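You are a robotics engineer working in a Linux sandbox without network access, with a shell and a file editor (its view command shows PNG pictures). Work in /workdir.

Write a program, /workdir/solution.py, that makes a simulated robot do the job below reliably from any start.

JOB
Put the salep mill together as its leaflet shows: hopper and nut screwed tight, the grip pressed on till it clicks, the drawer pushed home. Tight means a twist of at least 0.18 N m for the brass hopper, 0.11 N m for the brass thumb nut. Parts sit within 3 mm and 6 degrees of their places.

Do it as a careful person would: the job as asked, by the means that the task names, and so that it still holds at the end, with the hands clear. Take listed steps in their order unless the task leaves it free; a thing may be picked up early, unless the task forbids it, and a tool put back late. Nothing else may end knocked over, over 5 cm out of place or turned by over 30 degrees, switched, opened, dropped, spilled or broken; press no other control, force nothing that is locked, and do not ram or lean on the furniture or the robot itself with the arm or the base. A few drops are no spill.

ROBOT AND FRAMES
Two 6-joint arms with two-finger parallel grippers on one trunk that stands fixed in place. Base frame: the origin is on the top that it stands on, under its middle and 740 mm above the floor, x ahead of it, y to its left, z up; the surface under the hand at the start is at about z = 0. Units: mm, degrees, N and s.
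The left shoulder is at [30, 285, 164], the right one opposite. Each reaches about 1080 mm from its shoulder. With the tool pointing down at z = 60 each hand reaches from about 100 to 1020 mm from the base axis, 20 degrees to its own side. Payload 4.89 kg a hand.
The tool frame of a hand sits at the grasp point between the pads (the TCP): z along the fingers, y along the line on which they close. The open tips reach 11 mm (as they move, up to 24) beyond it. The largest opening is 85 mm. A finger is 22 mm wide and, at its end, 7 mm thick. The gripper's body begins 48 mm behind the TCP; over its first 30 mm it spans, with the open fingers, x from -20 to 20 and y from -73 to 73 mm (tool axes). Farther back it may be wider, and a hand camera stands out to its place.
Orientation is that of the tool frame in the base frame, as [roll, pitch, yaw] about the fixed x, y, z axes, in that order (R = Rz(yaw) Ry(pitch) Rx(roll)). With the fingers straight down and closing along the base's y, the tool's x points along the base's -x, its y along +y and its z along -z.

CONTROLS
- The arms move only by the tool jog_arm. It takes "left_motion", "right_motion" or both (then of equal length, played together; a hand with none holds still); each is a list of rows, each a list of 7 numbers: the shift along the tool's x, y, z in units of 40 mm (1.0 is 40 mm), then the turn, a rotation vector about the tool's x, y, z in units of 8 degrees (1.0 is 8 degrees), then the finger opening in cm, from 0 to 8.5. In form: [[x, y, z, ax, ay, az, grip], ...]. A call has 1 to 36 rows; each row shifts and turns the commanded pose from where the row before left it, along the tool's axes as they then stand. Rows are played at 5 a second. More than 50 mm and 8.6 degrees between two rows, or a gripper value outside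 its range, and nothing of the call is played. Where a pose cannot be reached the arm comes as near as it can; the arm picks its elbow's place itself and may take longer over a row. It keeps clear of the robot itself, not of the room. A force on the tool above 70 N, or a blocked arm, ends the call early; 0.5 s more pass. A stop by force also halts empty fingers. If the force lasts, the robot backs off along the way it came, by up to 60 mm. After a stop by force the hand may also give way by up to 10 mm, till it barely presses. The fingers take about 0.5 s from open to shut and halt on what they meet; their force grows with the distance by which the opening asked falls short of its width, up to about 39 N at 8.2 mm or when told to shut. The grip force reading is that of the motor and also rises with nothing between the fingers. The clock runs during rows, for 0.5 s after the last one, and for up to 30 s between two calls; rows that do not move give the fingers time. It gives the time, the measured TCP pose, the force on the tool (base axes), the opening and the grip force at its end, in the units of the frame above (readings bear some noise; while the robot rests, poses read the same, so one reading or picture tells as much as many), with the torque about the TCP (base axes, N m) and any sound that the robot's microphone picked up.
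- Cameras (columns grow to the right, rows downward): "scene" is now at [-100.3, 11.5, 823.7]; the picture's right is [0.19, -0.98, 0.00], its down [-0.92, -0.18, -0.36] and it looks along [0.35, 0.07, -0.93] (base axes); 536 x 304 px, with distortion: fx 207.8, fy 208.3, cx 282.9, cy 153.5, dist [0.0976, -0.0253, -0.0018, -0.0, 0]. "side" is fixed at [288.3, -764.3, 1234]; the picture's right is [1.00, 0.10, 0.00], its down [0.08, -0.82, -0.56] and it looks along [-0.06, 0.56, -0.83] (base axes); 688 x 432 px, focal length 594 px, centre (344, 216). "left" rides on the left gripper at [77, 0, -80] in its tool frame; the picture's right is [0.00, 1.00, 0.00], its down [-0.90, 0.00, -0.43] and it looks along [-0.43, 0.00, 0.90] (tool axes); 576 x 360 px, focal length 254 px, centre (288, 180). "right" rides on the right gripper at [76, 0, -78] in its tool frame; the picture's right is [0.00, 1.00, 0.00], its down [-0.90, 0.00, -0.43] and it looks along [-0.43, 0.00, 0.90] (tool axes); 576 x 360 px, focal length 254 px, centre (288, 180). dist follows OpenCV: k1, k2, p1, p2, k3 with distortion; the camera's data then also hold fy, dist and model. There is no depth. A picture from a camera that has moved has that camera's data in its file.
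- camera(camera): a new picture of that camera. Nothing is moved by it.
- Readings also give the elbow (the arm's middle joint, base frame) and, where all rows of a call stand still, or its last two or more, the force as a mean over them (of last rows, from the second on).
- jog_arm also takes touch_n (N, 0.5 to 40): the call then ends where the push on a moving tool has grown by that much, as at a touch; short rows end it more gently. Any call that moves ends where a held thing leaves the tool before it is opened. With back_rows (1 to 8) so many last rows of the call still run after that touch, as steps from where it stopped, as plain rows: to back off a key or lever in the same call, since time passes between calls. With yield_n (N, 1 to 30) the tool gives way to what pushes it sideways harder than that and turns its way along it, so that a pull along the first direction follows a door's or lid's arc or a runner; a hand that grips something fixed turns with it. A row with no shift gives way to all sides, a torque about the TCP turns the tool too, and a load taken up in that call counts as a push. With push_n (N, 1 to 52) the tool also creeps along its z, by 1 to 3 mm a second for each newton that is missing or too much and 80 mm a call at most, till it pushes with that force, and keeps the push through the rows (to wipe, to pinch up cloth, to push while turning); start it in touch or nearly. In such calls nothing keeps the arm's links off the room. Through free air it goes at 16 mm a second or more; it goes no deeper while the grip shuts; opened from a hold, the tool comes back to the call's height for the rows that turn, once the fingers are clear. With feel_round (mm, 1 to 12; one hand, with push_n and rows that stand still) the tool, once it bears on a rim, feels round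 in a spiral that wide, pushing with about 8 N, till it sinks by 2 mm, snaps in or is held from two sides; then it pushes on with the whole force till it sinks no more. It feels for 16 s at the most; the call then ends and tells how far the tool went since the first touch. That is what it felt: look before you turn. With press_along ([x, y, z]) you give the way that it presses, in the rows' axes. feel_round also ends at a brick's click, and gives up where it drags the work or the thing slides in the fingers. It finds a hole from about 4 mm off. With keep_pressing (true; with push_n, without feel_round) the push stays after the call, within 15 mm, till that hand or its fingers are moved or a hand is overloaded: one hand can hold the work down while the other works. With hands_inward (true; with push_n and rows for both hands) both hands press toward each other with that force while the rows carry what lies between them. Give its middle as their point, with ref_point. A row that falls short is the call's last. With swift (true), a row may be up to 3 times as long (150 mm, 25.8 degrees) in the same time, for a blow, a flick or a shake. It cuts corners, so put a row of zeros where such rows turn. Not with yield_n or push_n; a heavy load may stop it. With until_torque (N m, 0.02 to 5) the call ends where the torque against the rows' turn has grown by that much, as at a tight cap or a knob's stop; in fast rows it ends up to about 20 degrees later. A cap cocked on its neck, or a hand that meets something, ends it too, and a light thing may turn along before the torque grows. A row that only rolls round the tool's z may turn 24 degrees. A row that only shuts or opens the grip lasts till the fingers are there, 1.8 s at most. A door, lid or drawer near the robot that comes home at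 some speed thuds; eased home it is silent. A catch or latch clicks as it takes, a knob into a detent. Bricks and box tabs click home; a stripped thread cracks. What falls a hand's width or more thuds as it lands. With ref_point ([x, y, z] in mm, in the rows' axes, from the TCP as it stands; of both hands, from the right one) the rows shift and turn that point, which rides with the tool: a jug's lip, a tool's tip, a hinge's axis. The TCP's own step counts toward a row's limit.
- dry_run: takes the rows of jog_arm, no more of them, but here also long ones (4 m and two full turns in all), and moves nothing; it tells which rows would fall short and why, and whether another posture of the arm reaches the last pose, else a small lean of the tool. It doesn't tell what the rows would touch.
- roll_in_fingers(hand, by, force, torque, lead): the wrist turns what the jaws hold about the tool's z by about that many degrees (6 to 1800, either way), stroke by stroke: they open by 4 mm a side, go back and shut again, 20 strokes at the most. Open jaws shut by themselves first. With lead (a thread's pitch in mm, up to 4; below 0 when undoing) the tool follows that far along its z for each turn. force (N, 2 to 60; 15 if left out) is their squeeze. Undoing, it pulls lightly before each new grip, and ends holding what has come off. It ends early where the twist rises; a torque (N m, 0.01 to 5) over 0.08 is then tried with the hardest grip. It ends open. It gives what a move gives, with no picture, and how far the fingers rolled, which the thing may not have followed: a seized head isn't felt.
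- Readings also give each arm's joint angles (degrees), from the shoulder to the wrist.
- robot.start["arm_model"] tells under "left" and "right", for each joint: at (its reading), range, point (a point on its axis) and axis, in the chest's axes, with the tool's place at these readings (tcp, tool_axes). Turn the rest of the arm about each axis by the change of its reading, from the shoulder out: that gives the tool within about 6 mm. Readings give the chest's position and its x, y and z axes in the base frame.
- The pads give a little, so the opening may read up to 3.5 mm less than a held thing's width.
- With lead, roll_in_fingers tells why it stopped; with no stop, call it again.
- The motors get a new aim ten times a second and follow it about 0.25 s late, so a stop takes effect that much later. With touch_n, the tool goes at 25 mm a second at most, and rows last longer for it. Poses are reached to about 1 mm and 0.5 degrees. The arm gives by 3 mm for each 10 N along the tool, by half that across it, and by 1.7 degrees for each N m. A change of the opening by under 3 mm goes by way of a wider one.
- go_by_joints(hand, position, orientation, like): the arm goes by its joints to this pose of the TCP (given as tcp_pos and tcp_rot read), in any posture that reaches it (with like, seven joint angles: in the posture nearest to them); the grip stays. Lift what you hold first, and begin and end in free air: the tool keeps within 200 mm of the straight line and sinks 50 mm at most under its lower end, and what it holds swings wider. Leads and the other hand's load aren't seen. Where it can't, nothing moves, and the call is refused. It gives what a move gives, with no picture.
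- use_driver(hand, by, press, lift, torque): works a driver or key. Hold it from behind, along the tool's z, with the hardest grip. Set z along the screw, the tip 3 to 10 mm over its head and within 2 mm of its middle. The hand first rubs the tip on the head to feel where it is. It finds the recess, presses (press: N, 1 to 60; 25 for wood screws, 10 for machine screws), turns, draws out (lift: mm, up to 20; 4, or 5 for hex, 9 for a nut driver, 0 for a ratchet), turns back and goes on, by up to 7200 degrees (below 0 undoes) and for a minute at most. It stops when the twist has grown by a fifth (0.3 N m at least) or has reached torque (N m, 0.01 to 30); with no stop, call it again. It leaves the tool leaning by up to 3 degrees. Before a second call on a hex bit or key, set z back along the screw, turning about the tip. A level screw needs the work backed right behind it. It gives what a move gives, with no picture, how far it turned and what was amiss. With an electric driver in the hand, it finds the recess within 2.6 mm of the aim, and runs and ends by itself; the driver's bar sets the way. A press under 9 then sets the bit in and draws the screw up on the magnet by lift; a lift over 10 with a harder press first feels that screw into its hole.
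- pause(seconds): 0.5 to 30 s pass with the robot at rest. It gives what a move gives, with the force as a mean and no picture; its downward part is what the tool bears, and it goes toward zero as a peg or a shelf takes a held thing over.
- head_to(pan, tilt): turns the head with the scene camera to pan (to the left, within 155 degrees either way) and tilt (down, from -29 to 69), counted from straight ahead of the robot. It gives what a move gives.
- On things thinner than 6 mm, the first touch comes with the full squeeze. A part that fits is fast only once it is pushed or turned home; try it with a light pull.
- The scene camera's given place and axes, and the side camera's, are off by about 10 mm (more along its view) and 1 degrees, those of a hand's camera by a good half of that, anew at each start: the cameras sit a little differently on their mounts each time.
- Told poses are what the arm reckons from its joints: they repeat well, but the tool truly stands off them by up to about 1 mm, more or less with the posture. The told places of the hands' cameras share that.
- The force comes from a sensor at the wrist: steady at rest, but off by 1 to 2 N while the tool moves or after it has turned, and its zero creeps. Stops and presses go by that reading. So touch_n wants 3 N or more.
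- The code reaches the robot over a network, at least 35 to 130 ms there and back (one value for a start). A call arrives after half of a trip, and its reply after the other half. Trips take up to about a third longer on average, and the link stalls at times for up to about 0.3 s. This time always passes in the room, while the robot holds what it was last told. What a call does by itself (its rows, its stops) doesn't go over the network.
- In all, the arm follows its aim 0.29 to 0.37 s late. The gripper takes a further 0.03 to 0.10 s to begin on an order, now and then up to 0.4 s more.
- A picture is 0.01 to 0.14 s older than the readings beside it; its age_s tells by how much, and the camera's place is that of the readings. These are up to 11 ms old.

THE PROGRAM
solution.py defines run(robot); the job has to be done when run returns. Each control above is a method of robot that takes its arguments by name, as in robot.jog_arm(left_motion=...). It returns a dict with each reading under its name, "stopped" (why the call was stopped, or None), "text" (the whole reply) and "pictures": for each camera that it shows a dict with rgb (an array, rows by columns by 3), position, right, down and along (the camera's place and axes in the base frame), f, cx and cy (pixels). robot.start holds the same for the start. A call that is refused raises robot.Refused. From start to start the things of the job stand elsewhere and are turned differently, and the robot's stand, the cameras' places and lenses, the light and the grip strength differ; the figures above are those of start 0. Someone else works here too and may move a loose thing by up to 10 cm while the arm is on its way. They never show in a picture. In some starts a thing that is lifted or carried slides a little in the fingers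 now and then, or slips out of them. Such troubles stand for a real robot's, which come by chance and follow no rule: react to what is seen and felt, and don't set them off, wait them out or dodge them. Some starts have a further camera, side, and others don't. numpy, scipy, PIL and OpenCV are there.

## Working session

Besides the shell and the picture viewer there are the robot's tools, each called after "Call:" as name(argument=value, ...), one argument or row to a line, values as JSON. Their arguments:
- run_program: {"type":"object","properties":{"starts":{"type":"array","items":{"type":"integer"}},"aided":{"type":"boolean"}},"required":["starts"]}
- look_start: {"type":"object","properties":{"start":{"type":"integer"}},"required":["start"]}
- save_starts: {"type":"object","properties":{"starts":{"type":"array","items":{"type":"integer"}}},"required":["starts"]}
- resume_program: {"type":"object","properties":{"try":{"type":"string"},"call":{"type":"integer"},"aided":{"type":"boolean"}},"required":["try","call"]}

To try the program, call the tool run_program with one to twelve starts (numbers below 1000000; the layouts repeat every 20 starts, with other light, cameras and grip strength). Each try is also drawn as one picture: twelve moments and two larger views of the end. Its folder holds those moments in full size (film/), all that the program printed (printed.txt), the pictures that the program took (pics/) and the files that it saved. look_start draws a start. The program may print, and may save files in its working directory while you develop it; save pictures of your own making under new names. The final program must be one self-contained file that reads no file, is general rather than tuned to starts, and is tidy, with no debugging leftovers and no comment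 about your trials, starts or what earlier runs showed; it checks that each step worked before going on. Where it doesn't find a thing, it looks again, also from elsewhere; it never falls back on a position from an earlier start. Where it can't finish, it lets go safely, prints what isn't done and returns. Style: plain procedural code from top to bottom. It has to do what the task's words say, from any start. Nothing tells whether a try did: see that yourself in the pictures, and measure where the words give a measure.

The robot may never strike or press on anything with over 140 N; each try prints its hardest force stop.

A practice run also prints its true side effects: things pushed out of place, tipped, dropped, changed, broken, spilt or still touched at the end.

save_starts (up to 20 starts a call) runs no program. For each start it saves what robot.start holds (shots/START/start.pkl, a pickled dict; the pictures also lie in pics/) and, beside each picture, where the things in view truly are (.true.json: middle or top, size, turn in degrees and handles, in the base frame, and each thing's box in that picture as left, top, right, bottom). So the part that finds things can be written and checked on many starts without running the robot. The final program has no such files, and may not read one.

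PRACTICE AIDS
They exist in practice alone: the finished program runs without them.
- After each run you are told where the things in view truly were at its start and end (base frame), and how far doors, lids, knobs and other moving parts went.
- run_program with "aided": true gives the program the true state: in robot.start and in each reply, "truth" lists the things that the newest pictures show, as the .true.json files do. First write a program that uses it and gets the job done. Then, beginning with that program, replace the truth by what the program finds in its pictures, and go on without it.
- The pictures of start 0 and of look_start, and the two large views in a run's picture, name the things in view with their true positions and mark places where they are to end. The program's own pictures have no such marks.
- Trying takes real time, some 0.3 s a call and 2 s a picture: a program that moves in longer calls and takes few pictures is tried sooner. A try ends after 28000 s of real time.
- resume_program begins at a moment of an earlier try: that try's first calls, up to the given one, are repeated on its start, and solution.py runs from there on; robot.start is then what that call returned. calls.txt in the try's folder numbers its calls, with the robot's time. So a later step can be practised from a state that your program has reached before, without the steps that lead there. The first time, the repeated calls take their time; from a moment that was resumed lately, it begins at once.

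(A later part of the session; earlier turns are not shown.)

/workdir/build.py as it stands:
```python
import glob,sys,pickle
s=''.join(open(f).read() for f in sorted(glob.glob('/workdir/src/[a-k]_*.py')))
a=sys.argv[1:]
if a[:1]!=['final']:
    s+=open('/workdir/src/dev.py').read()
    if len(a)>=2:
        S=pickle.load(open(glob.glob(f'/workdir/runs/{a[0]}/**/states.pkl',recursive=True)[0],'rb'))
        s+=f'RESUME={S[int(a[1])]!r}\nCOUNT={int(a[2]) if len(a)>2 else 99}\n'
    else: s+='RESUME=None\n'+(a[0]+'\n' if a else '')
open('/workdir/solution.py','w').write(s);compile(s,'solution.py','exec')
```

```bash
cd /workdir && cat src/h_plan.py src/j_run.py src/dev.py
```

```text
# ---------------------------------------------------------------- choosing grips and places

SLACK = 10.0    # how much wider than a thing the fingers open
YAWS = range(0, 360, 15)
PITCHES = (0, 12, -12, 25, -25, 38, -38, 50, -50, 90, -90, 125, -125)
GRIPS = dict(   # the point between the pads, the width there, the hand's yaws, how far the tips may reach past it, dislike
    box=[((0, 0, 76), 48.5, YAWS, (4,), 0)],
    drawer=[((0, -26, 24), 57, (270,), (10, 4), 0), ((0, -26, 24), 57, (90,), (10, 4), 0.7),
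            ((0, 0, 24), 57, (90, 270), (10,), 0.5), ((0, 26, 24), 57, (90, 270), (10,), 1)]
    + [((x, 0, 28), 3.2, (90, 270), (8,), 5) for x in (-26.8, 26.8)]
    + [((x, y, 28), 3.2, (0, 180), (4,), 5) for x in (-10, 10) for y in (-42.8, 42.8)],
    spindle=[((0, 0, 66), 12, YAWS, (8,), 0), ((0, 0, 48), 12, YAWS, (3, 0), 0.5)],
    ring=[((0, 0, 16), 39.2, YAWS, (8, 2), 0)],
    hopper=[((0, 0, 42), 57.8, YAWS, (10,), 0)],
    cover=[((0, 0, 17.3), 20, YAWS, (3.6, 0), 0), ((0, 0, 8), 58, YAWS, (5, 1), 1.5)],
    crank=[((-1, 0, 4.5), 22.1, (0, 15, 165, 180, 195, 345), (2.9,), 0), ((28, 0, 4.8), 11.4, (0, 180), (3.2, 0), 2),
           ((48, 0, 4.8), 11.4, (0, 180), (3.2, 0), 4)],
    nut=[((0, 0, 8.6), 25.7, YAWS, (4.6, 1), 0)],
    grip=[((0, 0, 19), 23.7, YAWS, (8, 2), 0)])
LEANS = dict(   # the leans in which a part may be put down: it either stays so or falls back on its foot
    drawer=(0, 90), spindle=(96.5,), ring=(0, 30, 60, 90), hopper=(0, 30, 90), cover=(0, 30, 65), crank=(0,),
    nut=(0, 28, 60), grip=(0, 90))


@functools.lru_cache(maxsize=None)
def grasps_of(name):
    """(dislike, the tool's pose in the thing's frame, width) for each grip that touches it with the pads alone."""
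    grasps = []
    for point, width, yaws, depths, dislike in GRIPS[name]:
        for yaw, pitch, depth in itertools.product(yaws, PITCHES, depths):
            grasp = shift(*point) @ turn(z=yaw) @ turn(y=pitch) @ DOWN @ shift(z=depth - tip_reach(width))
            if box_gaps(hand_boxes(width + 3), apply(inv(grasp), THINGS[name]["point"])).min() > 0.4:
                grasps.append((dislike + abs(pitch - 2) / 12 + 0.2 * (depths[0] - depth), grasp, width))
    return sorted(grasps, key=lambda grasp: grasp[0])


def judge(hand, *groups, other_pose=None):
    """A function that gives the worst strain on a way of tool poses that is entered from above."""
    room, known = surroundings(hand, *groups, other_pose=other_pose), {}

    def cost(way, opening):
        spins = [posture_at(hand, pose)[5] for pose in way] if len(way) > 1 else []
        worst = np.inf if (np.abs(np.diff(spins)) > 180).any() else 0.0
        for pose in way + [shift(z=110) @ way[0]]:
            key = np.rint(50 * pose + 0.123).tobytes(), opening
            if worst < np.inf and key not in known:
                known[key] = strain(hand, pose, opening, room) + staleness(hand, pose, balked)
            worst = max(worst, known.get(key, np.inf))
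        return worst

    return cost


def best_way(cost, ways, grasp, opening):
    """The cost and the number of the easiest of a thing's ways, when it is held by a grasp."""
    return min((cost([pose @ grasp for pose in way], opening), k) for k, way in enumerate(ways))


def choose_grasp(name, ways):
    """The best (hand, grasp, width) for taking a thing and leading it along one of the ways, or None."""
    best, lowest = None, np.inf
    for hand in HANDS if ways else ():
        taking, leading = judge(hand, around(name), [(name, world[name])]), judge(hand, around(name))
        for dislike, grasp, width in grasps_of(name):
            tool = world[name] @ grasp
            if dislike + 2 < lowest and abs(tool[2, 1]) < 0.35:
                cost = dislike + 3 * abs(tool[2, 1]) + taking([tool], width + SLACK)
                if cost + 1 < lowest:
                    cost += best_way(leading, ways, grasp, width + SLACK)[0]
                    best, lowest = ((hand, grasp, width), cost) if cost < lowest else (best, lowest)
    return best


def choose_way(hand, ways):
    """The number of the best way for what the hand holds, or None."""
    _, in_hand, width = held[hand]
    cost, number = best_way(judge(hand, around()), ways, inv(in_hand), width + SLACK) if ways else (np.inf, None)
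    return number if cost < np.inf else None


def at_box(ways):
    return [[world["box"] @ pose for pose in way] for way in ways]


def lane_gap(box, points):
    """How near some points come to the room that the drawer and the hand need before the box."""
    lane = np.array([[(-31, 0, 21), (31, 56, 60)], [(-48, 0, 34), (48, 40, 80)], [(-74, 0, 78), (74, 50, 130)]])
    return box_gaps(lane, apply(inv(box @ shift(y=-110)), points))


def free_places(name, pose, lean):
    """Ways to put a thing down, in a given lean, at a few free and level spots not far from a pose."""
    thing, spots = THINGS[name], np.mgrid[180:460:20, -340:341:20, 0:1].reshape(3, -1).T.astype(float)
    rim = spots[:, None] + np.c_[arc(np.ptp(thing["point"], axis=0)[:2].max() / 2 + 8), np.zeros(SIDES)]
    spots = spots[np.ptp(ground(rim), axis=1) == 0]
    room = cKDTree(cloud(around(name))[:, :2]).query(spots[:, :2])[0]
    if "drawer" not in mill:
        room = np.minimum(room, lane_gap(world["box"], spots + 80 * UP) + 25)
    cost = (np.linalg.norm(spots - pose[:3, 3], axis=1) + np.abs(spots[:, 0] - 320)
            - 8 * np.minimum(room - np.ptp(thing["point"], axis=0)[:2].max() / 2, 50))
    chosen = [spots[cost.argmin()]]
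    chosen.append(spots[np.where(np.linalg.norm(spots - chosen[0], axis=1) > 100, cost, np.inf).argmin()])
    stances = [turn(z=yaw) @ turn(y=lean) @ turn(z=spin) @ shift(*-thing["middle"]) for yaw in YAWS for spin in (YAWS[::2] if lean else [0])]
    return [[shift(*spot + (ground(spot) - apply(stance, thing["point"])[:, 2].min()) * UP) @ stance]
            for spot in chosen for stance in stances]


def roomier_places():
    """Ways to shift the box, the shortest first, after which its drawer's lane is clear of all that can't be set aside."""
    box, fixed = world["box"], cloud([(name, world[name]) for name in BOARDS + ("leaflet", "spindle") if name in world])
    others, foot = cloud(around("box")), np.array([[(-70, 0, 0), (70, 70, 90)]])
    rim = THINGS["box"]["point"][THINGS["box"]["point"][:, 2] < 1] * 1.06
    moves = sorted(itertools.product(range(-96, 97, 8), range(-96, 97, 8), range(-88, 89, 8)),
                   key=lambda m: max(np.hypot(*m[:2]) / 50, abs(m[2]) / 30) + 0.002 * np.abs(m).sum())
    for x, y, yaw in moves:
        way = [nudged(box, share * np.array([x, y, 0, 0, 0, yaw])) for share in (1, 0.5)]
        if (lane_gap(way[0], CAMERA_POST[:, :3]) > CAMERA_POST[:, 3]).all() and lane_gap(way[0], fixed).min() > 5 + 3 * any((x, y, yaw)):
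            if not any((x, y, yaw)) or all(ground(apply(pose, rim)).max() == 0
                                           and box_gaps(foot, apply(inv(pose), others)).min() > 5 for pose in way):
                yield way


# ---------------------------------------------------------------- the job

STEPS = [("find the parts", take_stock), ("slide the drawer in", slide_drawer_in), ("push the drawer home", push_drawer_home),
         ("stand the spindle in the box", insert, "spindle"), ("seat the ring burr", insert, "ring"),
         ("set the hopper on", insert, "hopper"), ("screw the hopper tight", screw_tight, "hopper"),
         ("put the cover on", insert, "cover"), ("put the crank on", insert, "crank"), ("set the nut on", insert, "nut"),
         ("screw the nut tight", tighten_nut), ("turn the crank to the side", swing_crank),
         ("press the grip on", insert, "grip"), ("see that the drawer is still home", check_drawer)]
TRIES = 8


def clear_hands():
    """Get both hands up and empty; where both are at the mill, the upper one leaves first."""
    upper, lower = sorted(HANDS, key=lambda hand: -aims[hand][2, 3])
    for hand in (upper, lower):
        if hand in held:
            rise(hand)
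        else:
            let_go(hand)
        park(upper)
    for hand in list(held):
        if "box" in lost:
            search("box")
        put_down(hand)


def attempt(robot, step, *arguments):
    """Do a step, starting afresh after each setback; returns whether it got done."""
    for count in range(TRIES):
        try:
            if count:
                clear_hands()
            step(*arguments)
            balked.clear()
            return True
        except (Setback, robot.Refused) as trouble:
            print(f"Setback: {trouble}.")
    return False


def run(robot):
    link.update(robot=robot, readings=robot.start, heard=[])
    for hand in HANDS:
        aims[hand], jaws[hand] = tool_pose(hand), min(opening_of(hand), 85)
        move(hand, shift(z=max(0, 340 - aims[hand][2, 3])) @ aims[hand], pace=30, rest=0)
    left = list(STEPS)
    while left and attempt(robot, *left[0][1:]):
        left.pop(0)
    attempt(robot, clear_hands)
    for hand in HANDS:
        attempt(robot, park, hand)
    print("Not done: " + "; ".join(step[0] for step in left) + "." if left else "The mill is put together.")


# ================================================================ development only
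import pickle,time,traceback
NAMES={'box':'mill box','spindle':'burr spindle','ring':'ring burr','hopper':'brass hopper','cover':'hopper cover','nut':'brass thumb nut','grip':'wooden grip','crank':'mill crank','drawer':'powder drawer'}
CENTRE={'box':(0,0,40),'spindle':(0,0,53),'ring':(0,0,10),'hopper':(0,0,27.5),'cover':(0,0,11),'nut':(0,0,10.25),'grip':(0,0,16.25),'crank':(35,0,12.5),'drawer':(0,-9,17)}
TRUTH={};VIEWS=[];STATES={};LOG=open('log.txt','w')
def say(*a): print('#',*a,file=LOG,flush=True)
def brief(T): return 'None' if T is None else f'{np.round(T[:3,3],1).tolist()} y{heading(T[:3,0]):.1f} t{tilt(T):.1f}'
def err(n,P):
    t=TRUTH.get(NAMES.get(n))
    return '' if not t or P is None else f" ERR {np.round(apply(P,CENTRE[n])-t['centre'],1).tolist()} true y{t['yaw']} t{t['tilt']}"
class Spy:
    def __init__(self,robot):
        self.robot=robot;self.start=robot.start;self.Refused=robot.Refused;self.n=0;self.t=0;self.note(robot.start)
    def note(self,r):
        for t in r.get('truth') or []:
            o=TRUTH.get(t['name']);TRUTH[t['name']]=t
            n=[k for k in world if NAMES.get(k)==t['name']]
            if o and n and np.linalg.norm(np.subtract(o['centre'],t['centre']))>8 and np.linalg.norm(apply(world[n[0]],CENTRE[n[0]])-t['centre'])>8: say('TRULY MOVED',t['name'],o['centre'],o['yaw'],t['centre'],t['yaw'],t['tilt'])
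    def __getattr__(self,name):
        def f(**kw):
            self.n+=1
            r=getattr(self.robot,name)(**kw);self.t=r.get('time_s') or self.t
            h=kw.get('hand') or ('left' if 'left_motion' in kw else 'right')
            opts=' '.join(f'{k[:5]}={len(v) if k.endswith("motion") else v}' for k,v in kw.items() if k!='press_along')
            extra=[l[:110] for l in r['text'].split('\n') if not l.startswith(('left_','right_','left joints','right joints','chest','head','time_s','taken'))]
            print(self.n,name[:4],opts,self.t,*[r.get(h+k,'') for k in('_tcp_pos','_tcp_rot','_ft_force','_wrist_torque','_opening','_finger_force')],(extra or '') if name!='camera' else f'view {len(VIEWS)}',file=LOG,flush=True)
            self.note(r)
            if name=='camera': self.pic=r
            return r
        return f
def spy_on(name,text):
    inner=globals()[name]
    def outer(*a,**k):
        t=time.process_time();r=inner(*a,**k);t=time.process_time()-t;say(name,text(r,*a),f'({t:.0f}s)' if t>3 else '');return r
    globals()[name]=outer
_look,_attempt,_run=look,attempt,run
def look(hand):
    v=_look(hand)
    VIEWS.append({**{k:x for k,x in v.items() if k not in('image','clues')},'rgb':link['robot'].pic['pictures'][hand]['rgb'],'truth':dict(TRUTH),'call':link['robot'].n,'mounts':dict(mounts),'world':dict(world),'mill':dict(mill),'by':[f.name for f in traceback.extract_stack()[-4:-1]]})
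    return v
def attempt(robot,step,*a):
    say('STEP',step.__name__,*a,'call',robot.n,'t',robot.t)
    STATES[robot.n]=pickle.dumps(dict(step=(step.__name__,)+a,world=world,mill=mill,lost=lost,mounts=mounts,aims=aims,jaws=jaws,held=held))
    return _attempt(robot,step,*a)
class Setback(Exception):
    def __init__(self,m): super().__init__(m);say('SETBACK',m)
LAST={}
_refine=refine
def refine(n,g,v):
    r=_refine(n,g,v);LAST.setdefault(n,[]).append(round(float(r[1]),2));return r
_fit=fit
def fit(n,*a,**k):
    r=_fit(n,*a,**k);LAST['fit']=LAST.get('fit',[])[-1:]+[round(float(r[1]),2)];return r
_check=check_load
def check_load(h,v):
    b=held[h][1]
    try: _check(h,v)
    finally: d=held[h][1];say('load',held[h][0],LAST['fit'],(d-b)[:3,3].round(1).tolist(),rotvec(d@inv(b)).round(1).tolist(),err(held[h][0],v['tool']@d))
spy_on('spot',lambda r,n,*a:(LAST.pop(n,0),f'{n} {brief(r[0])} {r[1]:.2f}'+err(n,r[0]))[1])
spy_on('follow',lambda r,n,*a:f'{n} {LAST.pop(n,0)} d{r:.1f} {brief(world[n])}'+err(n,world[n]))
spy_on('fit_mount',lambda r,h,*a:f'{h} {(inv(NOMINAL_MOUNT)@mounts[h])[:3,3].round(1)} {r[1].round(2)}')
spy_on('face_front',lambda r,*a:brief(world['box'])+err('box',world['box']))
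spy_on('choose_grasp',lambda r,n,*a:f'{n} '+(f'{r[0]} {brief(r[1])} {posture_at(r[0],world[n]@r[1]).round()}' if r else 'None'))
spy_on('height_over',lambda r,h,s:brief(inv(s)@tool_pose(h)@held[h][1]))
spy_on('sight_box',lambda r,*a:brief(r)+f" {LAST['fit'][-1]}")
spy_on('sight_part',lambda r,n,*a:f'{n} {brief(r[0])} {r[1]:.2f}')
spy_on('twist_tight',lambda r,*a:r)
def report():
    T=TRUTH
    if len(T)<9: return
    B=shift(*T['mill box']['centre'])@turn(z=T['mill box']['yaw'])@shift(z=-40);o=[]
    for n in PARTS:
        t=T[NAMES[n]];S=turn(z=T['mill crank']['yaw']-T['mill box']['yaw'])@SEATS[n] if n in('crank','grip') else SEATS[n]
        o.append(f"{n[:3]} {np.linalg.norm(apply(B@S,CENTRE[n])-t['centre']):.1f}/{t['tilt']}")
    say('REPORT',*o,'crank dir',wrap(T['mill crank']['yaw']-T['mill box']['yaw']))
def run(robot):
    robot=Spy(robot)
    try:
        if RESUME is None: return _run(robot)
        S=pickle.loads(RESUME);link.update(robot=robot,readings=robot.start,heard=[])
        for k in('world','lost','mounts','aims','jaws','held'): globals()[k].update(S[k])
        for n,p in S['mill'].items(): add_to_mill(n,p)
        for st in STEPS[[(s[1].__name__,)+s[2:] for s in STEPS].index(S['step']):][:COUNT]:
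            if not attempt(robot,*st[1:]): break
    except Exception: say(traceback.format_exc());print(traceback.format_exc()[-600:])
    finally: report();say('cpu',time.process_time());pickle.dump(VIEWS,open('views.pkl','wb'));pickle.dump(STATES,open('states.pkl','wb'))
```

```bash
cd /workdir && cat src/i_skills.py
```

```text
# ---------------------------------------------------------------- taking and putting down

def come_down(hand, goal):
    """Lower the hand to a pose, feeling for the last of the way."""
    if aims[hand][2, 3] > goal[2, 3] + 50:
        reach(hand, shift(z=aims[hand][2, 3] - goal[2, 3] - 5) @ goal, shift(z=40) @ goal, rest=0)
    reach(hand, shift(z=0.8 * (aims[hand][2, 3] - goal[2, 3])) @ goal, goal, pace=5, touch_n=6)


def take(name, hand, grasp, width):
    """Shut the hand on a thing, having looked twice that it is still there."""
    travel(hand, world[name] @ grasp, width + SLACK)
    if review(look(hand), name) > 12:
        raise Setback(f"the {name} or a thing near it has moved")
    goal = world[name] @ grasp
    clear = apply(world[name], THINGS[name]["point"])[:, 2].max() - apply(goal, hand_corners(width))[:, 2].min() + 15
    reach(hand, shift(z=max(clear, 35)) @ goal)
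    if follow(name, look(hand)) > 12:
        raise Setback(f"the {name} has moved")
    come_down(hand, world[name] @ grasp)
    in_hand = inv(tool_pose(hand)) @ world[name]
    set_jaws(hand, 0)
    if not -4.5 < opening_of(hand) - width < 2.5:
        balked.append((hand, aims[hand]))
        raise Setback(f"the fingers missed the {name}")
    return in_hand


def pick(name, choice):
    hand, grasp, width = choice
    held[hand] = name, take(name, hand, grasp, width), width
    del world[name]
    move(hand, shift(z=45) @ aims[hand])
    check_load(hand, look(hand))
    return hand


def check_load(hand, view):
    """Measure how the load sits in the fingers, where it may have slid or tipped between the pads."""
    name, in_hand, width = held[hand]
    own = [dict(view, tool=np.eye(4), held=[])]
    pose, score = fit(name, in_hand, own, [0.7, 0.7, 0.4, 0.5, 0.7, 1], (4, 3, 2, 2))
    slides = [(0, 0, 0)] + [(x, z, angle) for x in (-5, 0, 5) for z in (0, 6) for angle in (-12, 0, 12)] * bool(score < FOUND)
    slid, better = max((fit(name, shift(x, 0, z + 15) @ turn(y=angle) @ shift(z=-15) @ in_hand, own, [5, 0.7, 5, 0.5, 10, 1],
                            (10, 7, 5, 3, 2, 2)) for x, z, angle in slides), key=lambda found: found[1])
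    held[hand] = name, slid if better > score + 0.05 else pose, width
    if max(score, better) < 0.6 * FOUND:
        raise Setback(f"the {name} sits askew in the fingers")


def let_go(hand):
    """Open the fingers and rise clear."""
    if hand in held:
        name, in_hand, width = held.pop(hand)
        world[name] = tool_pose(hand) @ in_hand
        set_jaws(hand, width + SLACK)
    elif jaws[hand] == 0 and opening_of(hand) > 1:
        set_jaws(hand, opening_of(hand) + SLACK)
    rise(hand)


def put_down(hand):
    """Set the load down at a free spot, as upright as the grip allows."""
    name, in_hand, _ = held[hand]
    for lean in LEANS[name]:
        ways = free_places(name, aims[hand], lean)
        number = choose_way(hand, ways)
        if number is not None:
            goal = ways[number][0] @ inv(in_hand)
            travel(hand, goal)
            reach(hand, shift(z=30) @ goal, rest=0)
            if not move(hand, shift(z=5) @ goal, pace=4, rest=0, touch_n=5):
                move(hand, shift(z=-2) @ goal, pace=1.5, touch_n=4)
            return let_go(hand)
    raise Setback(f"there is no place to put the {name} down")


def set_aside(name):
    """Move a part to a free spot; returns whether it could be taken."""
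    for lean in LEANS[name]:
        choice = choose_grasp(name, free_places(name, world[name], lean))
        if choice:
            put_down(pick(name, choice))
            return True
    return False


def fetch(name, ways):
    """Bring a part to above the start of one of its ways (in the box's frame). Returns the hand and that way."""
    for _ in range(4):
        for missing in [thing for thing in ("box", name) if thing in lost]:
            search(missing)
        choice = choose_grasp(name, at_box(ways))
        if choice:
            break
        neighbours = sorted((part for part in PARTS if part in world and part not in lost),
                            key=lambda part: apart(world[part], world[name])[0])
        any(set_aside(part) for part in neighbours[:3])
    else:
        raise Setback(f"no grip on the {name} lets it be fitted")
    hand = pick(name, choice)
    for _ in range(3):
        number = choose_way(hand, at_box(ways))
        if number is None:
            break
        travel(hand, world["box"] @ ways[number][0] @ inv(held[hand][1]))
        view = look(hand)
        check_load(hand, view)
        if review(dict(view, held=load_of(hand)), "box") < 12:
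            return hand, ways[number]
    raise Setback(f"the {name} can't be brought to its place as it is held")


# ---------------------------------------------------------------- fitting the parts

SEATS = dict(drawer=shift(0, -5, 22), spindle=shift(z=58.6), ring=shift(z=70), hopper=shift(z=70), cover=shift(z=118.9),
             crank=shift(z=143.5), nut=shift(z=152), grip=shift(CRANK_THROW, 0, 151.5))
DROPS = dict(   # heights over its seat: where a part is about to meet its close fit, and where the hand leaves it
    spindle=(15, 0), ring=(13, 2.5), hopper=(14, 4.4), cover=(22, 0), crank=(24, 0), nut=(17, 6.8), grip=(21, 0))
THREADS = dict(  # pitch, twist that ends the running down, final twist, and how far the arm leans on the part meanwhile
    hopper=(2.0, 0.07, 0.28, 4.5), nut=(1.0, 0.18, 0.16, 0.0))


def add_to_mill(name, seat):
    """Make a fitted part a piece of the box's shape."""
    world.pop(name, None)
    mill[name] = seat
    solids = [dict(solid, pose=place @ solid["pose"]) for part, place in mill.items() for solid in SOLIDS[part]]
    THINGS["box"] = shape(SOLIDS["box"] + solids, *GRAIN["box"])
    sketch.cache_clear()


def sight_box(view):
    """The box's pose as closely as one picture tells it, with the arm's own small errors taken in."""
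    follow("box", view)
    return fit("box", world["box"], [view], [2, 2, 0.7, 0.15, 0.15, 2], (3, 2, 2), around("box"))[0]


def sight_part(name, expected, view, box):
    """A part's pose in the box's frame as a picture shows it near where it is expected, and how well that fits."""
    others = [("bare box", box)] + [(part, box @ place) for part, place in mill.items() if part != name]
    spread = [4, 4, 0.5, 0.5, 0.5, 4] if name == "drawer" else [0.7, 0.7, 3, 2, 2, 4]
    pose, score = fit(name, box @ expected, [view], spread, (6, 4, 3, 2, 2), others)
    return inv(box) @ pose, score


def work_at_box(ways, opening, hands=HANDS, other_pose=None):
    """Bring an empty hand down to the start of the easiest of some tool ways (box's frame). Returns the hand and way."""
    if "box" in lost:
        search("box")
    (cost, number), hand = min((best_way(judge(hand, around("box"), [("box", world["box"])], other_pose=other_pose),
                                         at_box(ways), np.eye(4), opening), hand) for hand in hands)
    if cost == np.inf:
        raise Setback("there is no room for the hand at the box")
    travel(hand, world["box"] @ ways[number][0], opening, alone=other_pose is None)
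    if review(look(hand), "box") > 6:
        raise Setback("the box or a thing near it has moved")
    come_down(hand, world["box"] @ ways[number][0])
    return hand, ways[number]


def make_room():
    """Clear the lane before the box: shift the box if it faces something that stays put, and move parts aside."""
    for way in itertools.islice(roomier_places(), 10):
        if max(apart(way[0], world["box"])) < 1:
            break
        choice = choose_grasp("box", [way])
        if choice:
            hand, in_hand = choice[0], take("box", *choice)
            lift = shift(z=2.5)
            reach(hand, lift @ aims[hand], lift @ way[0] @ inv(in_hand), way[0] @ inv(in_hand), pace=4)
            world["box"] = way[0]
            let_go(hand)
            follow("box", look(hand))
            break
    for name, pose in around("box", "drawer", "leaflet", *BOARDS):
        if lane_gap(world["box"], cloud([(name, pose)])).min() < 3:
            if name in lost:
                search(name)
            set_aside(name)


def slide_drawer_in():
    make_room()
    hand, (outside, inside) = fetch("drawer", [[shift(0, out, 2) @ SEATS["drawer"] for out in (-98, -46)]])
    come_down(hand, world["box"] @ outside @ inv(held[hand][1]))
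    view = look(hand)
    check_load(hand, view)
    if follow("box", view) > 6:
        raise Setback("the box has moved")
    outside, goal = (world["box"] @ pose @ inv(held[hand][1]) for pose in (outside, inside))
    move(hand, outside, goal, pace=4, touch_n=5)
    if apart(tool_pose(hand), goal)[0] > 6:
        move(hand, outside, pace=6)
        raise Setback("the drawer caught on the box")
    let_go(hand)
    add_to_mill("drawer", shift(z=-2) @ inside)


def drawer_is_home(views):
    """Measure how far the drawer stands out."""
    box = sight_box(views[-1])
    pose, score = max((sight_part("drawer", shift(y=-out) @ SEATS["drawer"], views[-1], box) for out in range(0, 60, 5)),
                      key=lambda found: found[1])
    if score < 0.6 * FOUND:
        raise Setback("the drawer is not to be seen in the box")
    if apart(pose, mill["drawer"])[0] > 1.5:
        add_to_mill("drawer", pose)
    return apart(pose, SEATS["drawer"])[0] < 2.2


def push_drawer_home():
    knob = SEATS["drawer"] @ shift(0, -62, 11)
    out = SEATS["drawer"][1, 3] - mill["drawer"][1, 3]
    ways = [[shift(y=-gap) @ knob @ turn(x=lean) @ shift(y=-half) @ turn(z=yaw) @ DOWN @ shift(z=-tip_reach(0)) for gap in (out + 8, 2)]
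            for lean in (0, 20, 35) for yaw, half in ((90, 11), (270, 11), (0, 13), (180, 13))]
    add_to_mill("drawer", SEATS["drawer"])
    hand, (_, end) = work_at_box(ways, 0)
    move(hand, world["box"] @ shift(y=-5) @ end, pace=4, rest=0, touch_n=5)
    move(hand, world["box"] @ shift(y=7) @ end, pace=1.5, touch_n=4)
    move(hand, world["box"] @ shift(y=-8) @ end, rest=0)
    rise(hand)
    if not drawer_is_home([look(hand)]):
        raise Setback("the drawer is not home yet")


def check_drawer():
    if "box" in lost:
        search("box")
    if not drawer_is_home(look_at(apply(world["box"], (0, -70, 39)), 220)):
        push_drawer_home()


def height_over(hand, seat):
    return (inv(seat) @ tool_pose(hand) @ held[hand][1])[2, 3]


def press(hand, force, *goals, **options):
    """Bear down with a force, standing still or going through some poses."""
    move(hand, *goals, rest=1 if goals else 5, push_n=force, press_along=(-aims[hand][2, :3]).tolist(), **options)
    aims[hand] = tool_pose(hand)


def turn_till_it_drops(hand, seat, depth, strokes):
    """Bear lightly on the load and turn it to and fro about its own axis till it sinks to a depth."""
    for stroke in strokes:
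        if height_over(hand, seat) < depth:
            return
        in_hand = held[hand][1]
        press(hand, 4, *(aims[hand] @ in_hand @ turn(z=angle) @ inv(in_hand) for angle in np.linspace(0, stroke, 9)[1:]))


def insert(name):
    """Lower a part into its seat from above, feeling for the fit where it catches."""
    entry, rest = DROPS[name]
    seat = SEATS[name] if name != "grip" else turn(z=heading(mill["crank"][:, 0])) @ SEATS[name]
    sweep = (0, 70) if name == "crank" else (0,)
    hand, way = fetch(name, [[shift(z=rest) @ seat @ turn(z=yaw + extra) for extra in sweep]
                             for yaw in ((0, 180) if name == "ring" else YAWS)])
    seat, above = shift(z=-rest) @ way[0], shift(z=entry)
    come_down(hand, above @ world["box"] @ seat @ inv(held[hand][1]))
    view, before = look(hand), world["box"]
    check_load(hand, view)
    box = sight_box(view)
    if apart(box, before)[0] > 4:
        raise Setback("the box has moved")
    if name == "grip":
        seat[:2, 3] = apply(sight_part("crank", mill["crank"], view, box)[0], (CRANK_THROW, 0, 20))[:2]
    goal, link["heard"] = box @ seat @ inv(held[hand][1]), []
    move(hand, above @ goal)
    settle(hand, above @ goal, held[hand][1][:3, 3])
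    move(hand, shift(z=rest - 1.5) @ goal, pace=1.5, touch_n=5)
    if height_over(hand, box @ seat) > rest + (11 if name == "crank" else 2):
        press(hand, 8, feel_round=3)
    turn_till_it_drops(hand, box @ seat, rest + 2, dict(crank=[14] * 5 + [-14] * 5, ring=[12, -12, -12]).get(name, []))
    if name != "ring":
        press(hand, 8)
    if not -3.5 < height_over(hand, box @ seat) - rest < 2:
        balked.append((hand, aims[hand]))
        raise Setback(f"the {name} did not sink into its seat")
    let_go(hand)
    view = look(hand)
    pose, score = sight_part(name, shift(z=-rest * (name == "ring")) @ inv(box) @ world[name], view, sight_box(view))
    off = inv(seat) @ pose
    if score < 0.6 * FOUND or np.hypot(*off[:2, 3]) > 3 or off[2, 3] > 2.5 + rest * (name in THREADS) or tilt(off) > 6:
        lost[name] = world[name][:3, 3]
        raise Setback(f"the {name} does not sit in its seat")
    add_to_mill(name, shift(z=rest * (name in THREADS)) @ seat @ turn(z=heading(off[:, 0])))


def axis_ways(name, angles):
    """Ways for the hand to grip a fitted part from straight above and turn it clockwise by some angles."""
    (_, _, height), width, _, depths, _ = GRIPS[name][0]
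    grip = shift(z=mill[name][2, 3] + height - depths[0] + tip_reach(width))
    return [[grip @ turn(z=yaw - angle) @ DOWN for angle in angles] for yaw in YAWS], width + SLACK


def twist_tight(hand, torque, lean):
    """Grip what lies between the fingers and turn it in small steps; returns whether it stood up to the torque."""
    set_jaws(hand, 0)
    move(hand, shift(z=-lean) @ aims[hand], pace=2, rest=2)
    idle, twists = twist_on(hand), []
    while len(twists) < 25 and min(twists[-2:], default=0) < torque:
        move(hand, aims[hand] @ turn(z=1 if max(twists, default=0) > 0.7 * torque else 2), rest=2)
        twists.append(twist_on(hand) - idle)
    move(hand, shift(z=lean) @ aims[hand], rest=0)
    set_jaws(hand, opening_of(hand) + SLACK)
    return sorted(twists)[-2:][0] > 0.85 * torque


def screw_tight(name, hands=HANDS, other_pose=None):
    """Run a part down its thread and tighten it."""
    pitch, snug, tight, lean = THREADS[name]
    hand, way = work_at_box(*axis_ways(name, (0, -40, 55, 110)), hands, other_pose)
    start = world["box"] @ way[0]
    lowest = start[2, 3] - (mill[name][2, 3] - SEATS[name][2, 3])
    set_jaws(hand, 0)
    if abs(opening_of(hand) - GRIPS[name][0][1]) > 4.5:
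        raise Setback(f"the fingers missed the {name}")
    press(hand, 5)
    for _ in range(6):
        stopped = call("roll_in_fingers", hand=hand, by=860, force=10, torque=snug, lead=pitch)
        aims[hand], jaws[hand] = tool_pose(hand), opening_of(hand)
        if stopped and "twist" not in stopped:
            raise Setback(f"turning the {name} failed: {stopped}")
        start[:3, 3] = *aims[hand][:2, 3], max(aims[hand][2, 3], lowest)
        reach(hand, start)
        if stopped and twist_tight(hand, tight, lean):
            break
    else:
        raise Setback(f"the {name} does not come tight")
    rise(hand)
    view = look(hand)
    add_to_mill(name, SEATS[name])
    pose, score = sight_part(name, SEATS[name], view, sight_box(view))
    if score < 0.6 * FOUND or apart(pose, SEATS[name])[0] > 3:
        raise Setback(f"the {name} is tight but not down in its seat")
    return hand


def tighten_nut():
    """Stand one hand's fingers in the crank's way, so that the spindle can't turn along, and screw the nut tight."""
    stops = [[turn(z=side + yaw - heading(world["box"][:, 0])) @ shift(CRANK_THROW, 0, 147) @ turn(y=55) @ DOWN
              @ turn(z=180) @ shift(z=6 - tip_reach(0))] for side in (90, -90) for yaw in range(-60, 61, 15)]
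    holder, _ = work_at_box(stops, 0)
    park(screw_tight("nut", [OTHER[holder]], aims[holder]))
    move(holder, aims[holder] @ shift(z=-35))


def sight_crank(view):
    """Measure where the crank points; returns that as an angle from the box's x axis."""
    box = sight_box(view)
    pose = best_turn("crank", box @ SEATS["crank"] @ turn(y=1.5), [view], [("nut", box @ mill["nut"])], range(0, 360, 2))
    pose, score = sight_part("crank", inv(box) @ pose, view, box)
    if score < 0.6 * FOUND:
        balked.append((view["hand"], view["tool"]))
        raise Setback("the crank is not to be seen")
    add_to_mill("crank", SEATS["crank"] @ turn(z=heading(pose[:, 0])) @ turn(y=1.5))
    return heading(pose[:, 0])


def swing_crank():
    """Turn the spindle forward, by its nut, till the crank points to the side as on the leaflet."""
    if "box" in lost:
        search("box")
    view = look_at(apply(world["box"], (0, 0, 150)), 220, but=["box"])[0]
    for _ in range(4):
        angle = (sight_crank(view) + 20) % 360 - 20
        if abs(angle) < 3:
            return
        hand, way = work_at_box(*axis_ways("nut", np.linspace(0, min(angle, 270), 4)))
        set_jaws(hand, 0)
        move(hand, *(world["box"] @ pose for pose in way[1:]))
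        let_go(hand)
        view = look(hand)
    sight_crank(view)
```

```bash
cd /workdir && cat tmp/mock.py tmp/u.py tmp/ed.py tmp/lib.py
```

```text
exec(open('/workdir/tmp/lib.py').read())
import time
S={}
class R:
    Refused=KeyboardInterrupt
    def rd(self,stopped=None):
        r=dict(stopped=stopped,text='heard: snap')
        for h in HANDS: r.update({h+'_tcp_pos':S[h][:3,3],h+'_tcp_rot':Rotation.from_matrix(S[h][:3,:3]).as_euler('xyz',degrees=True),h+'_opening':S[h+'o'],h+'_wrist_torque':[0,0,0],h+'_ft_force':[0,0,0]})
        return r
    def jog_arm(self,**k):
        for h in HANDS:
            for r in k.get(h+'_motion',[]):
                assert np.linalg.norm(r[:3])<=1.25 and (np.linalg.norm(r[3:6])<=8.6/8 or (np.abs(r[:5]).max()<1e-9 and abs(r[5])<=3)) and 0<=r[6]<=8.5,r
                S[h]=S[h]@shift(*np.multiply(r[:3],40))@turn(*np.multiply(r[3:6],8));S['t']+=max(.2,('touch_n' in k)*np.linalg.norm(r[:3])*40/25)
                if r[6]>0: S[h+'o']=r[6]*10
                elif S[h+'j']>0: S[h+'o']=max(0,S[h+'o']-SLACK) if not any(r[:6]) else 0
                S[h+'j']=r[6]
                q=posture_at(h,S[h])
                if abs(q[5])>172: S['w'].add('spin')
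                g=ball_gap(np.vstack(arm_links(h,S[h])+[np.c_[apply(S[h],hand_corners(30)),np.zeros(112)]]),np.vstack(arm_links(OTHER[h],S[OTHER[h]])+[np.c_[apply(S[OTHER[h]],hand_corners(30)),np.zeros(112)]]));S['g']=min(S['g'],g)
        S['t']+=.65;return self.rd()
    def roll_in_fingers(self,hand,**k): S[hand+'o']+=13;S[hand+'j']=1;return self.rd('twist')
def look(h): return dict(hand=h,tool=S[h])
def follow(*a,**k): return 0
review=check_load=follow
def sight_box(v): return world['box']
def sight_part(n,e,v,b): return e,1-abs(e[1,3])/1000
def twist_tight(*a): return True
def sight_crank(v):
    a=heading(mill['crank'][:,0]);add_to_mill('crank',SEATS['crank']);return a
_c=choose_grasp
def choose_grasp(n,w):
    t=time.time();r=_c(n,w);print(n[:3],r and f'{r[0][0]}{180-tilt(r[1]):.0f}',*([f'({time.time()-t:.0f}s)']*(time.time()-t>3)),end=' ');return r
for s in map(int,sys.argv[1:]):
    d=pickle.load(open(f'/workdir/shots/{s}/start.pkl','rb'));r=R();r.start=d
    world.clear();mill.clear();held.clear();THINGS['box']=THINGS['bare box'];world.update(pickle.load(open(f'/workdir/tmp/world{s}.pkl','rb')));world['leaflet'][2,3]=0;B=world['box']
    if s==3: world['spindle']=shift(197,367,10)
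    if s==5: world['nut']=shift(535,-157,0)
    S.update(t=0,g=999,w=set())
    for h in HANDS: S[h]=shift(*d[h+'_tcp_pos'])@DOWN;S[h+'o']=85;S[h+'j']=8.5
    STEPS[0]=('',lambda:0);TRIES=2;t=time.time();print(s,end=': ')
    run(r);print(f"   sim {S['t']:.0f}s cpu {time.time()-t:.0f}s armgap {S['g']:.0f}",S['w'] or '',np.round(apart(B,world['box'])),flush=True)
import pickle,numpy as np,cv2,glob,json
from PIL import Image
def montage(ims,cols,fn='/workdir/tmp/m.png',labels=None):
    H=max(i.shape[0] for i in ims);W=max(i.shape[1] for i in ims)
    rows=-(-len(ims)//cols)
    o=np.zeros((H*rows,W*cols,3),np.uint8)
    for k,i in enumerate(ims):
        if i.ndim==2: i=np.dstack([i]*3)
        o[k//cols*H:k//cols*H+i.shape[0],k%cols*W:k%cols*W+i.shape[1]]=i
        if labels: cv2.putText(o,str(labels[k]),(k%cols*W+3,k//cols*H+13),0,0.45,(0,255,255),1,cv2.LINE_AA)
    Image.fromarray(o).save(fn)
def load(run,start='*'):
    f=glob.glob(f'/workdir/runs/{run:03d}_start{start}/**/views.pkl',recursive=True)[0]
    V=pickle.load(open(f,'rb'))
    for v in V: v['image']=v['rgb'].astype(np.float32)+12;v['clues']={}
    return V
def survey_views(s):
    for r in (11,12,13):
        if glob.glob(f'/workdir/runs/{r:03d}_start{s}'): return load(r,s)
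def sub(fn,a,b):
    fn='/workdir/src/'+fn if '/' not in fn else fn
    s=open(fn).read();assert s.count(a)==1,(fn,a,s.count(a));open(fn,'w').write(s.replace(a,b))
def put(fn,name,new):
    """replace top-level def `name` by text"""
    import re
    fn='/workdir/src/'+fn
    s=open(fn).read();i=s.index('\ndef '+name+'(')+1
    m=re.search(r'\n\n\n(?=\S)',s[i:]);j=i+m.start() if m else len(s)-1
    open(fn,'w').write(s[:i]+new.strip('\n')+s[j:] if new else s[:i]+s[j+3:])
import sys,os;sys.path.insert(0,'/workdir/tmp')
from u import *
for f in sorted(glob.glob('/workdir/src/[a-k]_*.py')): exec(compile(open(f).read(),f,'exec'))
NAMES={'box':'mill box','spindle':'burr spindle','ring':'ring burr','hopper':'brass hopper','cover':'hopper cover','nut':'brass thumb nut','grip':'wooden grip','crank':'mill crank','drawer':'powder drawer','leaflet':'mill leaflet','left board':'burr board','right board':'crank board'}
CENTRE={'box':(0,0,40),'spindle':(0,0,53),'ring':(0,0,10),'hopper':(0,0,27.5),'cover':(0,0,11),'nut':(0,0,10.25),'grip':(0,0,16.25),'crank':(35,0,12.5),'drawer':(0,-9,17),'leaflet':(0,0,133),'left board':(0,0,16),'right board':(0,0,16)}
def tp(truth,n):
    t=truth[NAMES[n]]
    return shift(*t['centre'])@turn(0,0,t['yaw']+(90 if n=='leaflet' or 'board' in n else 0))@shift(*-np.array(CENTRE[n],float))
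def brief(T): return f'{np.round(T[:3,3],1).tolist()} yaw {heading(T[:3,0]):.1f} tilt {tilt(T):.1f}'
def rectify(v,P,u0,u1,w0,w1,k=2,grid=20):
    U,W=np.meshgrid(np.arange(u0,u1,1/k),np.arange(w0,w1,1/k))
    im=np.ascontiguousarray(sample(v['rgb'],project(v,inv(camera_pose(v))@P,np.dstack([U,W,0*U])),cv2.INTER_CUBIC))
    if grid:
      for a in range(int(np.ceil(u0/grid))*grid,u1,grid):
        for b in range(int(np.ceil(w0/grid))*grid,w1,grid): cv2.drawMarker(im,(int((a-u0)*k),int((b-w0)*k)),(255,0,0) if a and b else (0,255,255),cv2.MARKER_CROSS,4)
    return im
```

```bash
cd /workdir && python build.py
```

```text
(no output)
```

Call:
run_program(
  starts=[0,3,6,9],
  aided=true,
)

```text
start 0: the program ran to its end; ended at 308 s after 123 calls; force stops 0; side effects: none; picture: runs/015_start0/film.png
truly, at the start (base frame, mm): mill box middle [289.0, -66.0, 40.0], turned -98.0 degrees; powder drawer middle [182.0, 231.0, 26.0], turned 117.0 degrees; burr spindle middle [172.0, 145.0, 53.0], turned -95.0 degrees; ring burr middle [346.0, 95.0, 20.0], turned -86.0 degrees; hopper cover middle [132.0, -241.0, 11.0], turned 105.0 degrees; mill crank middle [148.0, -26.0, 13.0], turned 29.0 degrees; brass hopper middle [296.0, 282.0, 33.0], turned 73.0 degrees; brass thumb nut middle [437.0, -54.0, 10.0], turned -148.0 degrees; wooden grip middle [394.0, -310.0, 26.0], turned -18.0 degrees; mill leaflet middle [575.0, -49.0, 133.0], turned -90.0 degrees; burr board middle [328.0, 158.0, 16.0], turned -90.0 degrees; crank board middle [296.0, -316.0, 16.0], turned -96.0 degrees
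truly, at the end (base frame, mm): mill box middle [289.0, -66.0, 40.0], turned -98.0 degrees; powder drawer middle [275.0, -64.0, 39.0], turned -98.0 degrees; burr spindle middle [289.0, -66.0, 112.0], turned -148.0 degrees; ring burr middle [346.0, 95.0, 20.0], turned -86.0 degrees; hopper cover middle [132.0, -241.0, 11.0], turned 105.0 degrees; mill crank middle [148.0, -26.0, 13.0], turned 29.0 degrees; brass hopper middle [296.0, 282.0, 33.0], turned 73.0 degrees; brass thumb nut middle [437.0, -54.0, 10.0], turned -148.0 degrees; wooden grip middle [394.0, -310.0, 26.0], turned -18.0 degrees; crank board middle [296.0, -316.0, 16.0], turned -96.0 degrees
Setback: the right hand did not get to its place (out of reach).
Setback: the left hand did not get to its place (out of reach).
Setback: the ring or a thing near it has moved.
Setback: the ring or a thing near it has moved.
Setback: the ring or a thing near it has moved.
Setback: the ring or a thing near it has moved.
Setback: the ring or a thing near it has moved.
Setback: the ring or a thing near it has moved.
Setback: the ring or a thing near it has moved.
Setback: the ring or a thing near it has moved.
Not done: seat the ring burr; set the hopper on; screw the hopper tight; put the cover on; put the crank on; set the nut on; screw the nut tight; turn the crank to the side; press the grip on; see that the drawer is still home.

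start 3: the program ran to its end; ended at 321 s after 140 calls; force stops 0; side effects: none; picture: runs/015_start3/film.png
truly, at the start (base frame, mm): mill box middle [260.0, 28.0, 40.0], turned -176.0 degrees; powder drawer middle [167.0, 264.0, 27.0], turned 48.0 degrees; burr spindle middle [197.0, 367.0, 63.0], turned -36.0 degrees; ring burr middle [415.0, 94.0, 10.0], turned 34.0 degrees; hopper cover middle [394.0, -94.0, 21.0], turned -105.0 degrees; mill crank middle [235.0, -84.0, 23.0], turned 174.0 degrees; brass hopper middle [346.0, 428.0, 28.0], turned -109.0 degrees; brass thumb nut middle [315.0, -296.0, 10.0], turned -148.0 degrees; wooden grip middle [412.0, -8.0, 16.0], turned 119.0 degrees; mill leaflet middle [578.0, 50.0, 133.0], turned -92.0 degrees; crank board middle [328.0, -172.0, 16.0], turned -90.0 degrees; burr board middle [299.0, 301.0, 16.0], turned -100.0 degrees
truly, at the end (base frame, mm): mill box middle [258.0, 30.0, 40.0], turned -176.0 degrees; powder drawer middle [256.0, 44.0, 39.0], turned -176.0 degrees; burr spindle middle [258.0, 30.0, 112.0], turned 7.0 degrees; ring burr middle [417.0, 135.0, 10.0], turned 41.0 degrees; hopper cover middle [394.0, -94.0, 21.0], turned -105.0 degrees; mill crank middle [235.0, -84.0, 23.0], turned 174.0 degrees; brass hopper middle [346.0, 428.0, 28.0], turned -109.0 degrees; brass thumb nut middle [315.0, -296.0, 10.0], turned -148.0 degrees; wooden grip middle [412.0, -8.0, 16.0], turned 119.0 degrees; burr board middle [299.0, 301.0, 16.0], turned -100.0 degrees
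Setback: the ring or a thing near it has moved.
Setback: the ring or a thing near it has moved.
Setback: the ring or a thing near it has moved.
Setback: the ring or a thing near it has moved.
Setback: the ring or a thing near it has moved.
Setback: the ring or a thing near it has moved.
Setback: the ring did not sink into its seat.
Setback: the ring has moved.
Not done: seat the ring burr; set the hopper on; screw the hopper tight; put the cover on; put the crank on; set the nut on; screw the nut tight; turn the crank to the side; press the grip on; see that the drawer is still home.

start 6: the program ran to its end; ended at 411 s after 159 calls; force stops 0; side effects: none; picture: runs/015_start6/film.png
truly, at the start (base frame, mm): mill box middle [245.0, 46.0, 40.0], turned -93.0 degrees; powder drawer middle [221.0, 226.0, 27.0], turned -40.0 degrees; burr spindle middle [323.0, 262.0, 63.0], turned 86.0 degrees; ring burr middle [174.0, 368.0, 17.0], turned 109.0 degrees; hopper cover middle [388.0, -184.0, 21.0], turned 1.0 degrees; mill crank middle [268.0, -119.0, 23.0], turned -128.0 degrees; brass hopper middle [412.0, 51.0, 28.0], turned 150.0 degrees; brass thumb nut middle [351.0, -93.0, 10.0], turned 153.0 degrees; wooden grip middle [243.0, -254.0, 26.0], turned -169.0 degrees; mill leaflet middle [572.0, 35.0, 133.0], turned -91.0 degrees; burr board middle [298.0, 265.0, 16.0], turned -92.0 degrees
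truly, at the end (base frame, mm): mill box middle [245.0, 46.0, 40.0], turned -93.0 degrees; powder drawer middle [190.0, 50.0, 39.0], turned -93.0 degrees; burr spindle middle [252.0, 140.0, 10.0], turned 69.0 degrees; ring burr middle [173.0, 368.0, 17.0], turned 109.0 degrees; hopper cover middle [388.0, -184.0, 21.0], turned 1.0 degrees; mill crank middle [268.0, -119.0, 23.0], turned -128.0 degrees; brass hopper middle [412.0, 51.0, 28.0], turned 150.0 degrees; brass thumb nut middle [351.0, -93.0, 10.0], turned 153.0 degrees; wooden grip middle [243.0, -254.0, 26.0], turned -169.0 degrees
Setback: the drawer is not where it was.
Setback: the box is not where it was.
Setback: the box is not where it was.
Setback: the box is not where it was.
Setback: the right hand did not get to its place (stopped in row 7 (right hand): the force on the tool changed by as much as was asked; the commanded pose now lies on the row's line, as far along as the tool got).
Setback: the left hand did not get to its place (stopped in row 6 (left hand): the force on the tool changed by as much as was asked; the commanded pose now lies on the row's line, as far along as the tool got).
Setback: the right hand did not get to its place (stopped in row 7 (right hand): the force on the tool changed by as much as was asked; the commanded pose now lies on the row's line, as far along as the tool got).
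Setback: the left hand did not get to its place (stopped in row 7 (left hand): the force on the tool changed by as much as was asked; the commanded pose now lies on the row's line, as far along as the tool got).
Setback: the box is not where it was.
Setback: the right hand did not get to its place (stopped in row 7 (right hand): the force on the tool changed by as much as was asked; the commanded pose now lies on the row's line, as far along as the tool got).
Setback: the left hand did not get to its place (stopped in row 7 (left hand): the force on the tool changed by as much as was asked; the commanded pose now lies on the row's line, as far along as the tool got).
Not done: push the drawer home; stand the spindle in the box; seat the ring burr; set the hopper on; screw the hopper tight; put the cover on; put the crank on; set the nut on; screw the nut tight; turn the crank to the side; press the grip on; see that the drawer is still home.

start 9: the program ran to its end; ended at 307 s after 130 calls; force stops 0; side effects: none; picture: runs/015_start9/film.png
truly, at the start (base frame, mm): mill box middle [230.0, 10.0, 40.0], turned 9.0 degrees; powder drawer middle [364.0, 321.0, 25.0], turned -178.0 degrees; burr spindle middle [398.0, 215.0, 63.0], turned 68.0 degrees; ring burr middle [280.0, 335.0, 10.0], turned 175.0 degrees; hopper cover middle [376.0, -136.0, 21.0], turned -121.0 degrees; mill crank middle [270.0, -255.0, 23.0], turned 44.0 degrees; brass hopper middle [387.0, 4.0, 28.0], turned 62.0 degrees; brass thumb nut middle [477.0, 13.0, 10.0], turned -85.0 degrees; wooden grip middle [448.0, -306.0, 16.0], turned 116.0 degrees; mill leaflet middle [625.0, -19.0, 133.0], turned -89.0 degrees; crank board middle [361.0, -195.0, 16.0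], turned -89.0 degrees; burr board middle [378.0, 208.0, 16.0], turned -90.0 degrees
truly, at the end (base frame, mm): mill box middle [230.0, 10.0, 40.0], turned 9.0 degrees; powder drawer middle [232.0, -4.0, 39.0], turned 10.0 degrees; burr spindle middle [230.0, 10.0, 112.0], turned 151.0 degrees; ring burr middle [280.0, 335.0, 10.0], turned 175.0 degrees; hopper cover middle [376.0, -136.0, 21.0], turned -121.0 degrees; mill crank middle [270.0, -255.0, 23.0], turned 44.0 degrees; brass hopper middle [387.0, 4.0, 28.0], turned 62.0 degrees; brass thumb nut middle [477.0, 13.0, 10.0], turned -85.0 degrees; wooden grip middle [448.0, -306.0, 16.0], turned 116.0 degrees
Setback: the spindle is not where it was.
Setback: the spindle is not where it was.
Setback: the ring has moved.
Setback: the ring or a thing near it has moved.
Setback: the ring or a thing near it has moved.
Setback: the ring has moved.
Setback: the ring has moved.
Setback: the ring or a thing near it has moved.
Setback: the ring or a thing near it has moved.
Setback: the ring or a thing near it has moved.
Not done: seat the ring burr; set the hopper on; screw the hopper tight; put the cover on; put the crank on; set the nut on; screw the nut tight; turn the crank to the side; press the grip on; see that the drawer is still home.
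```

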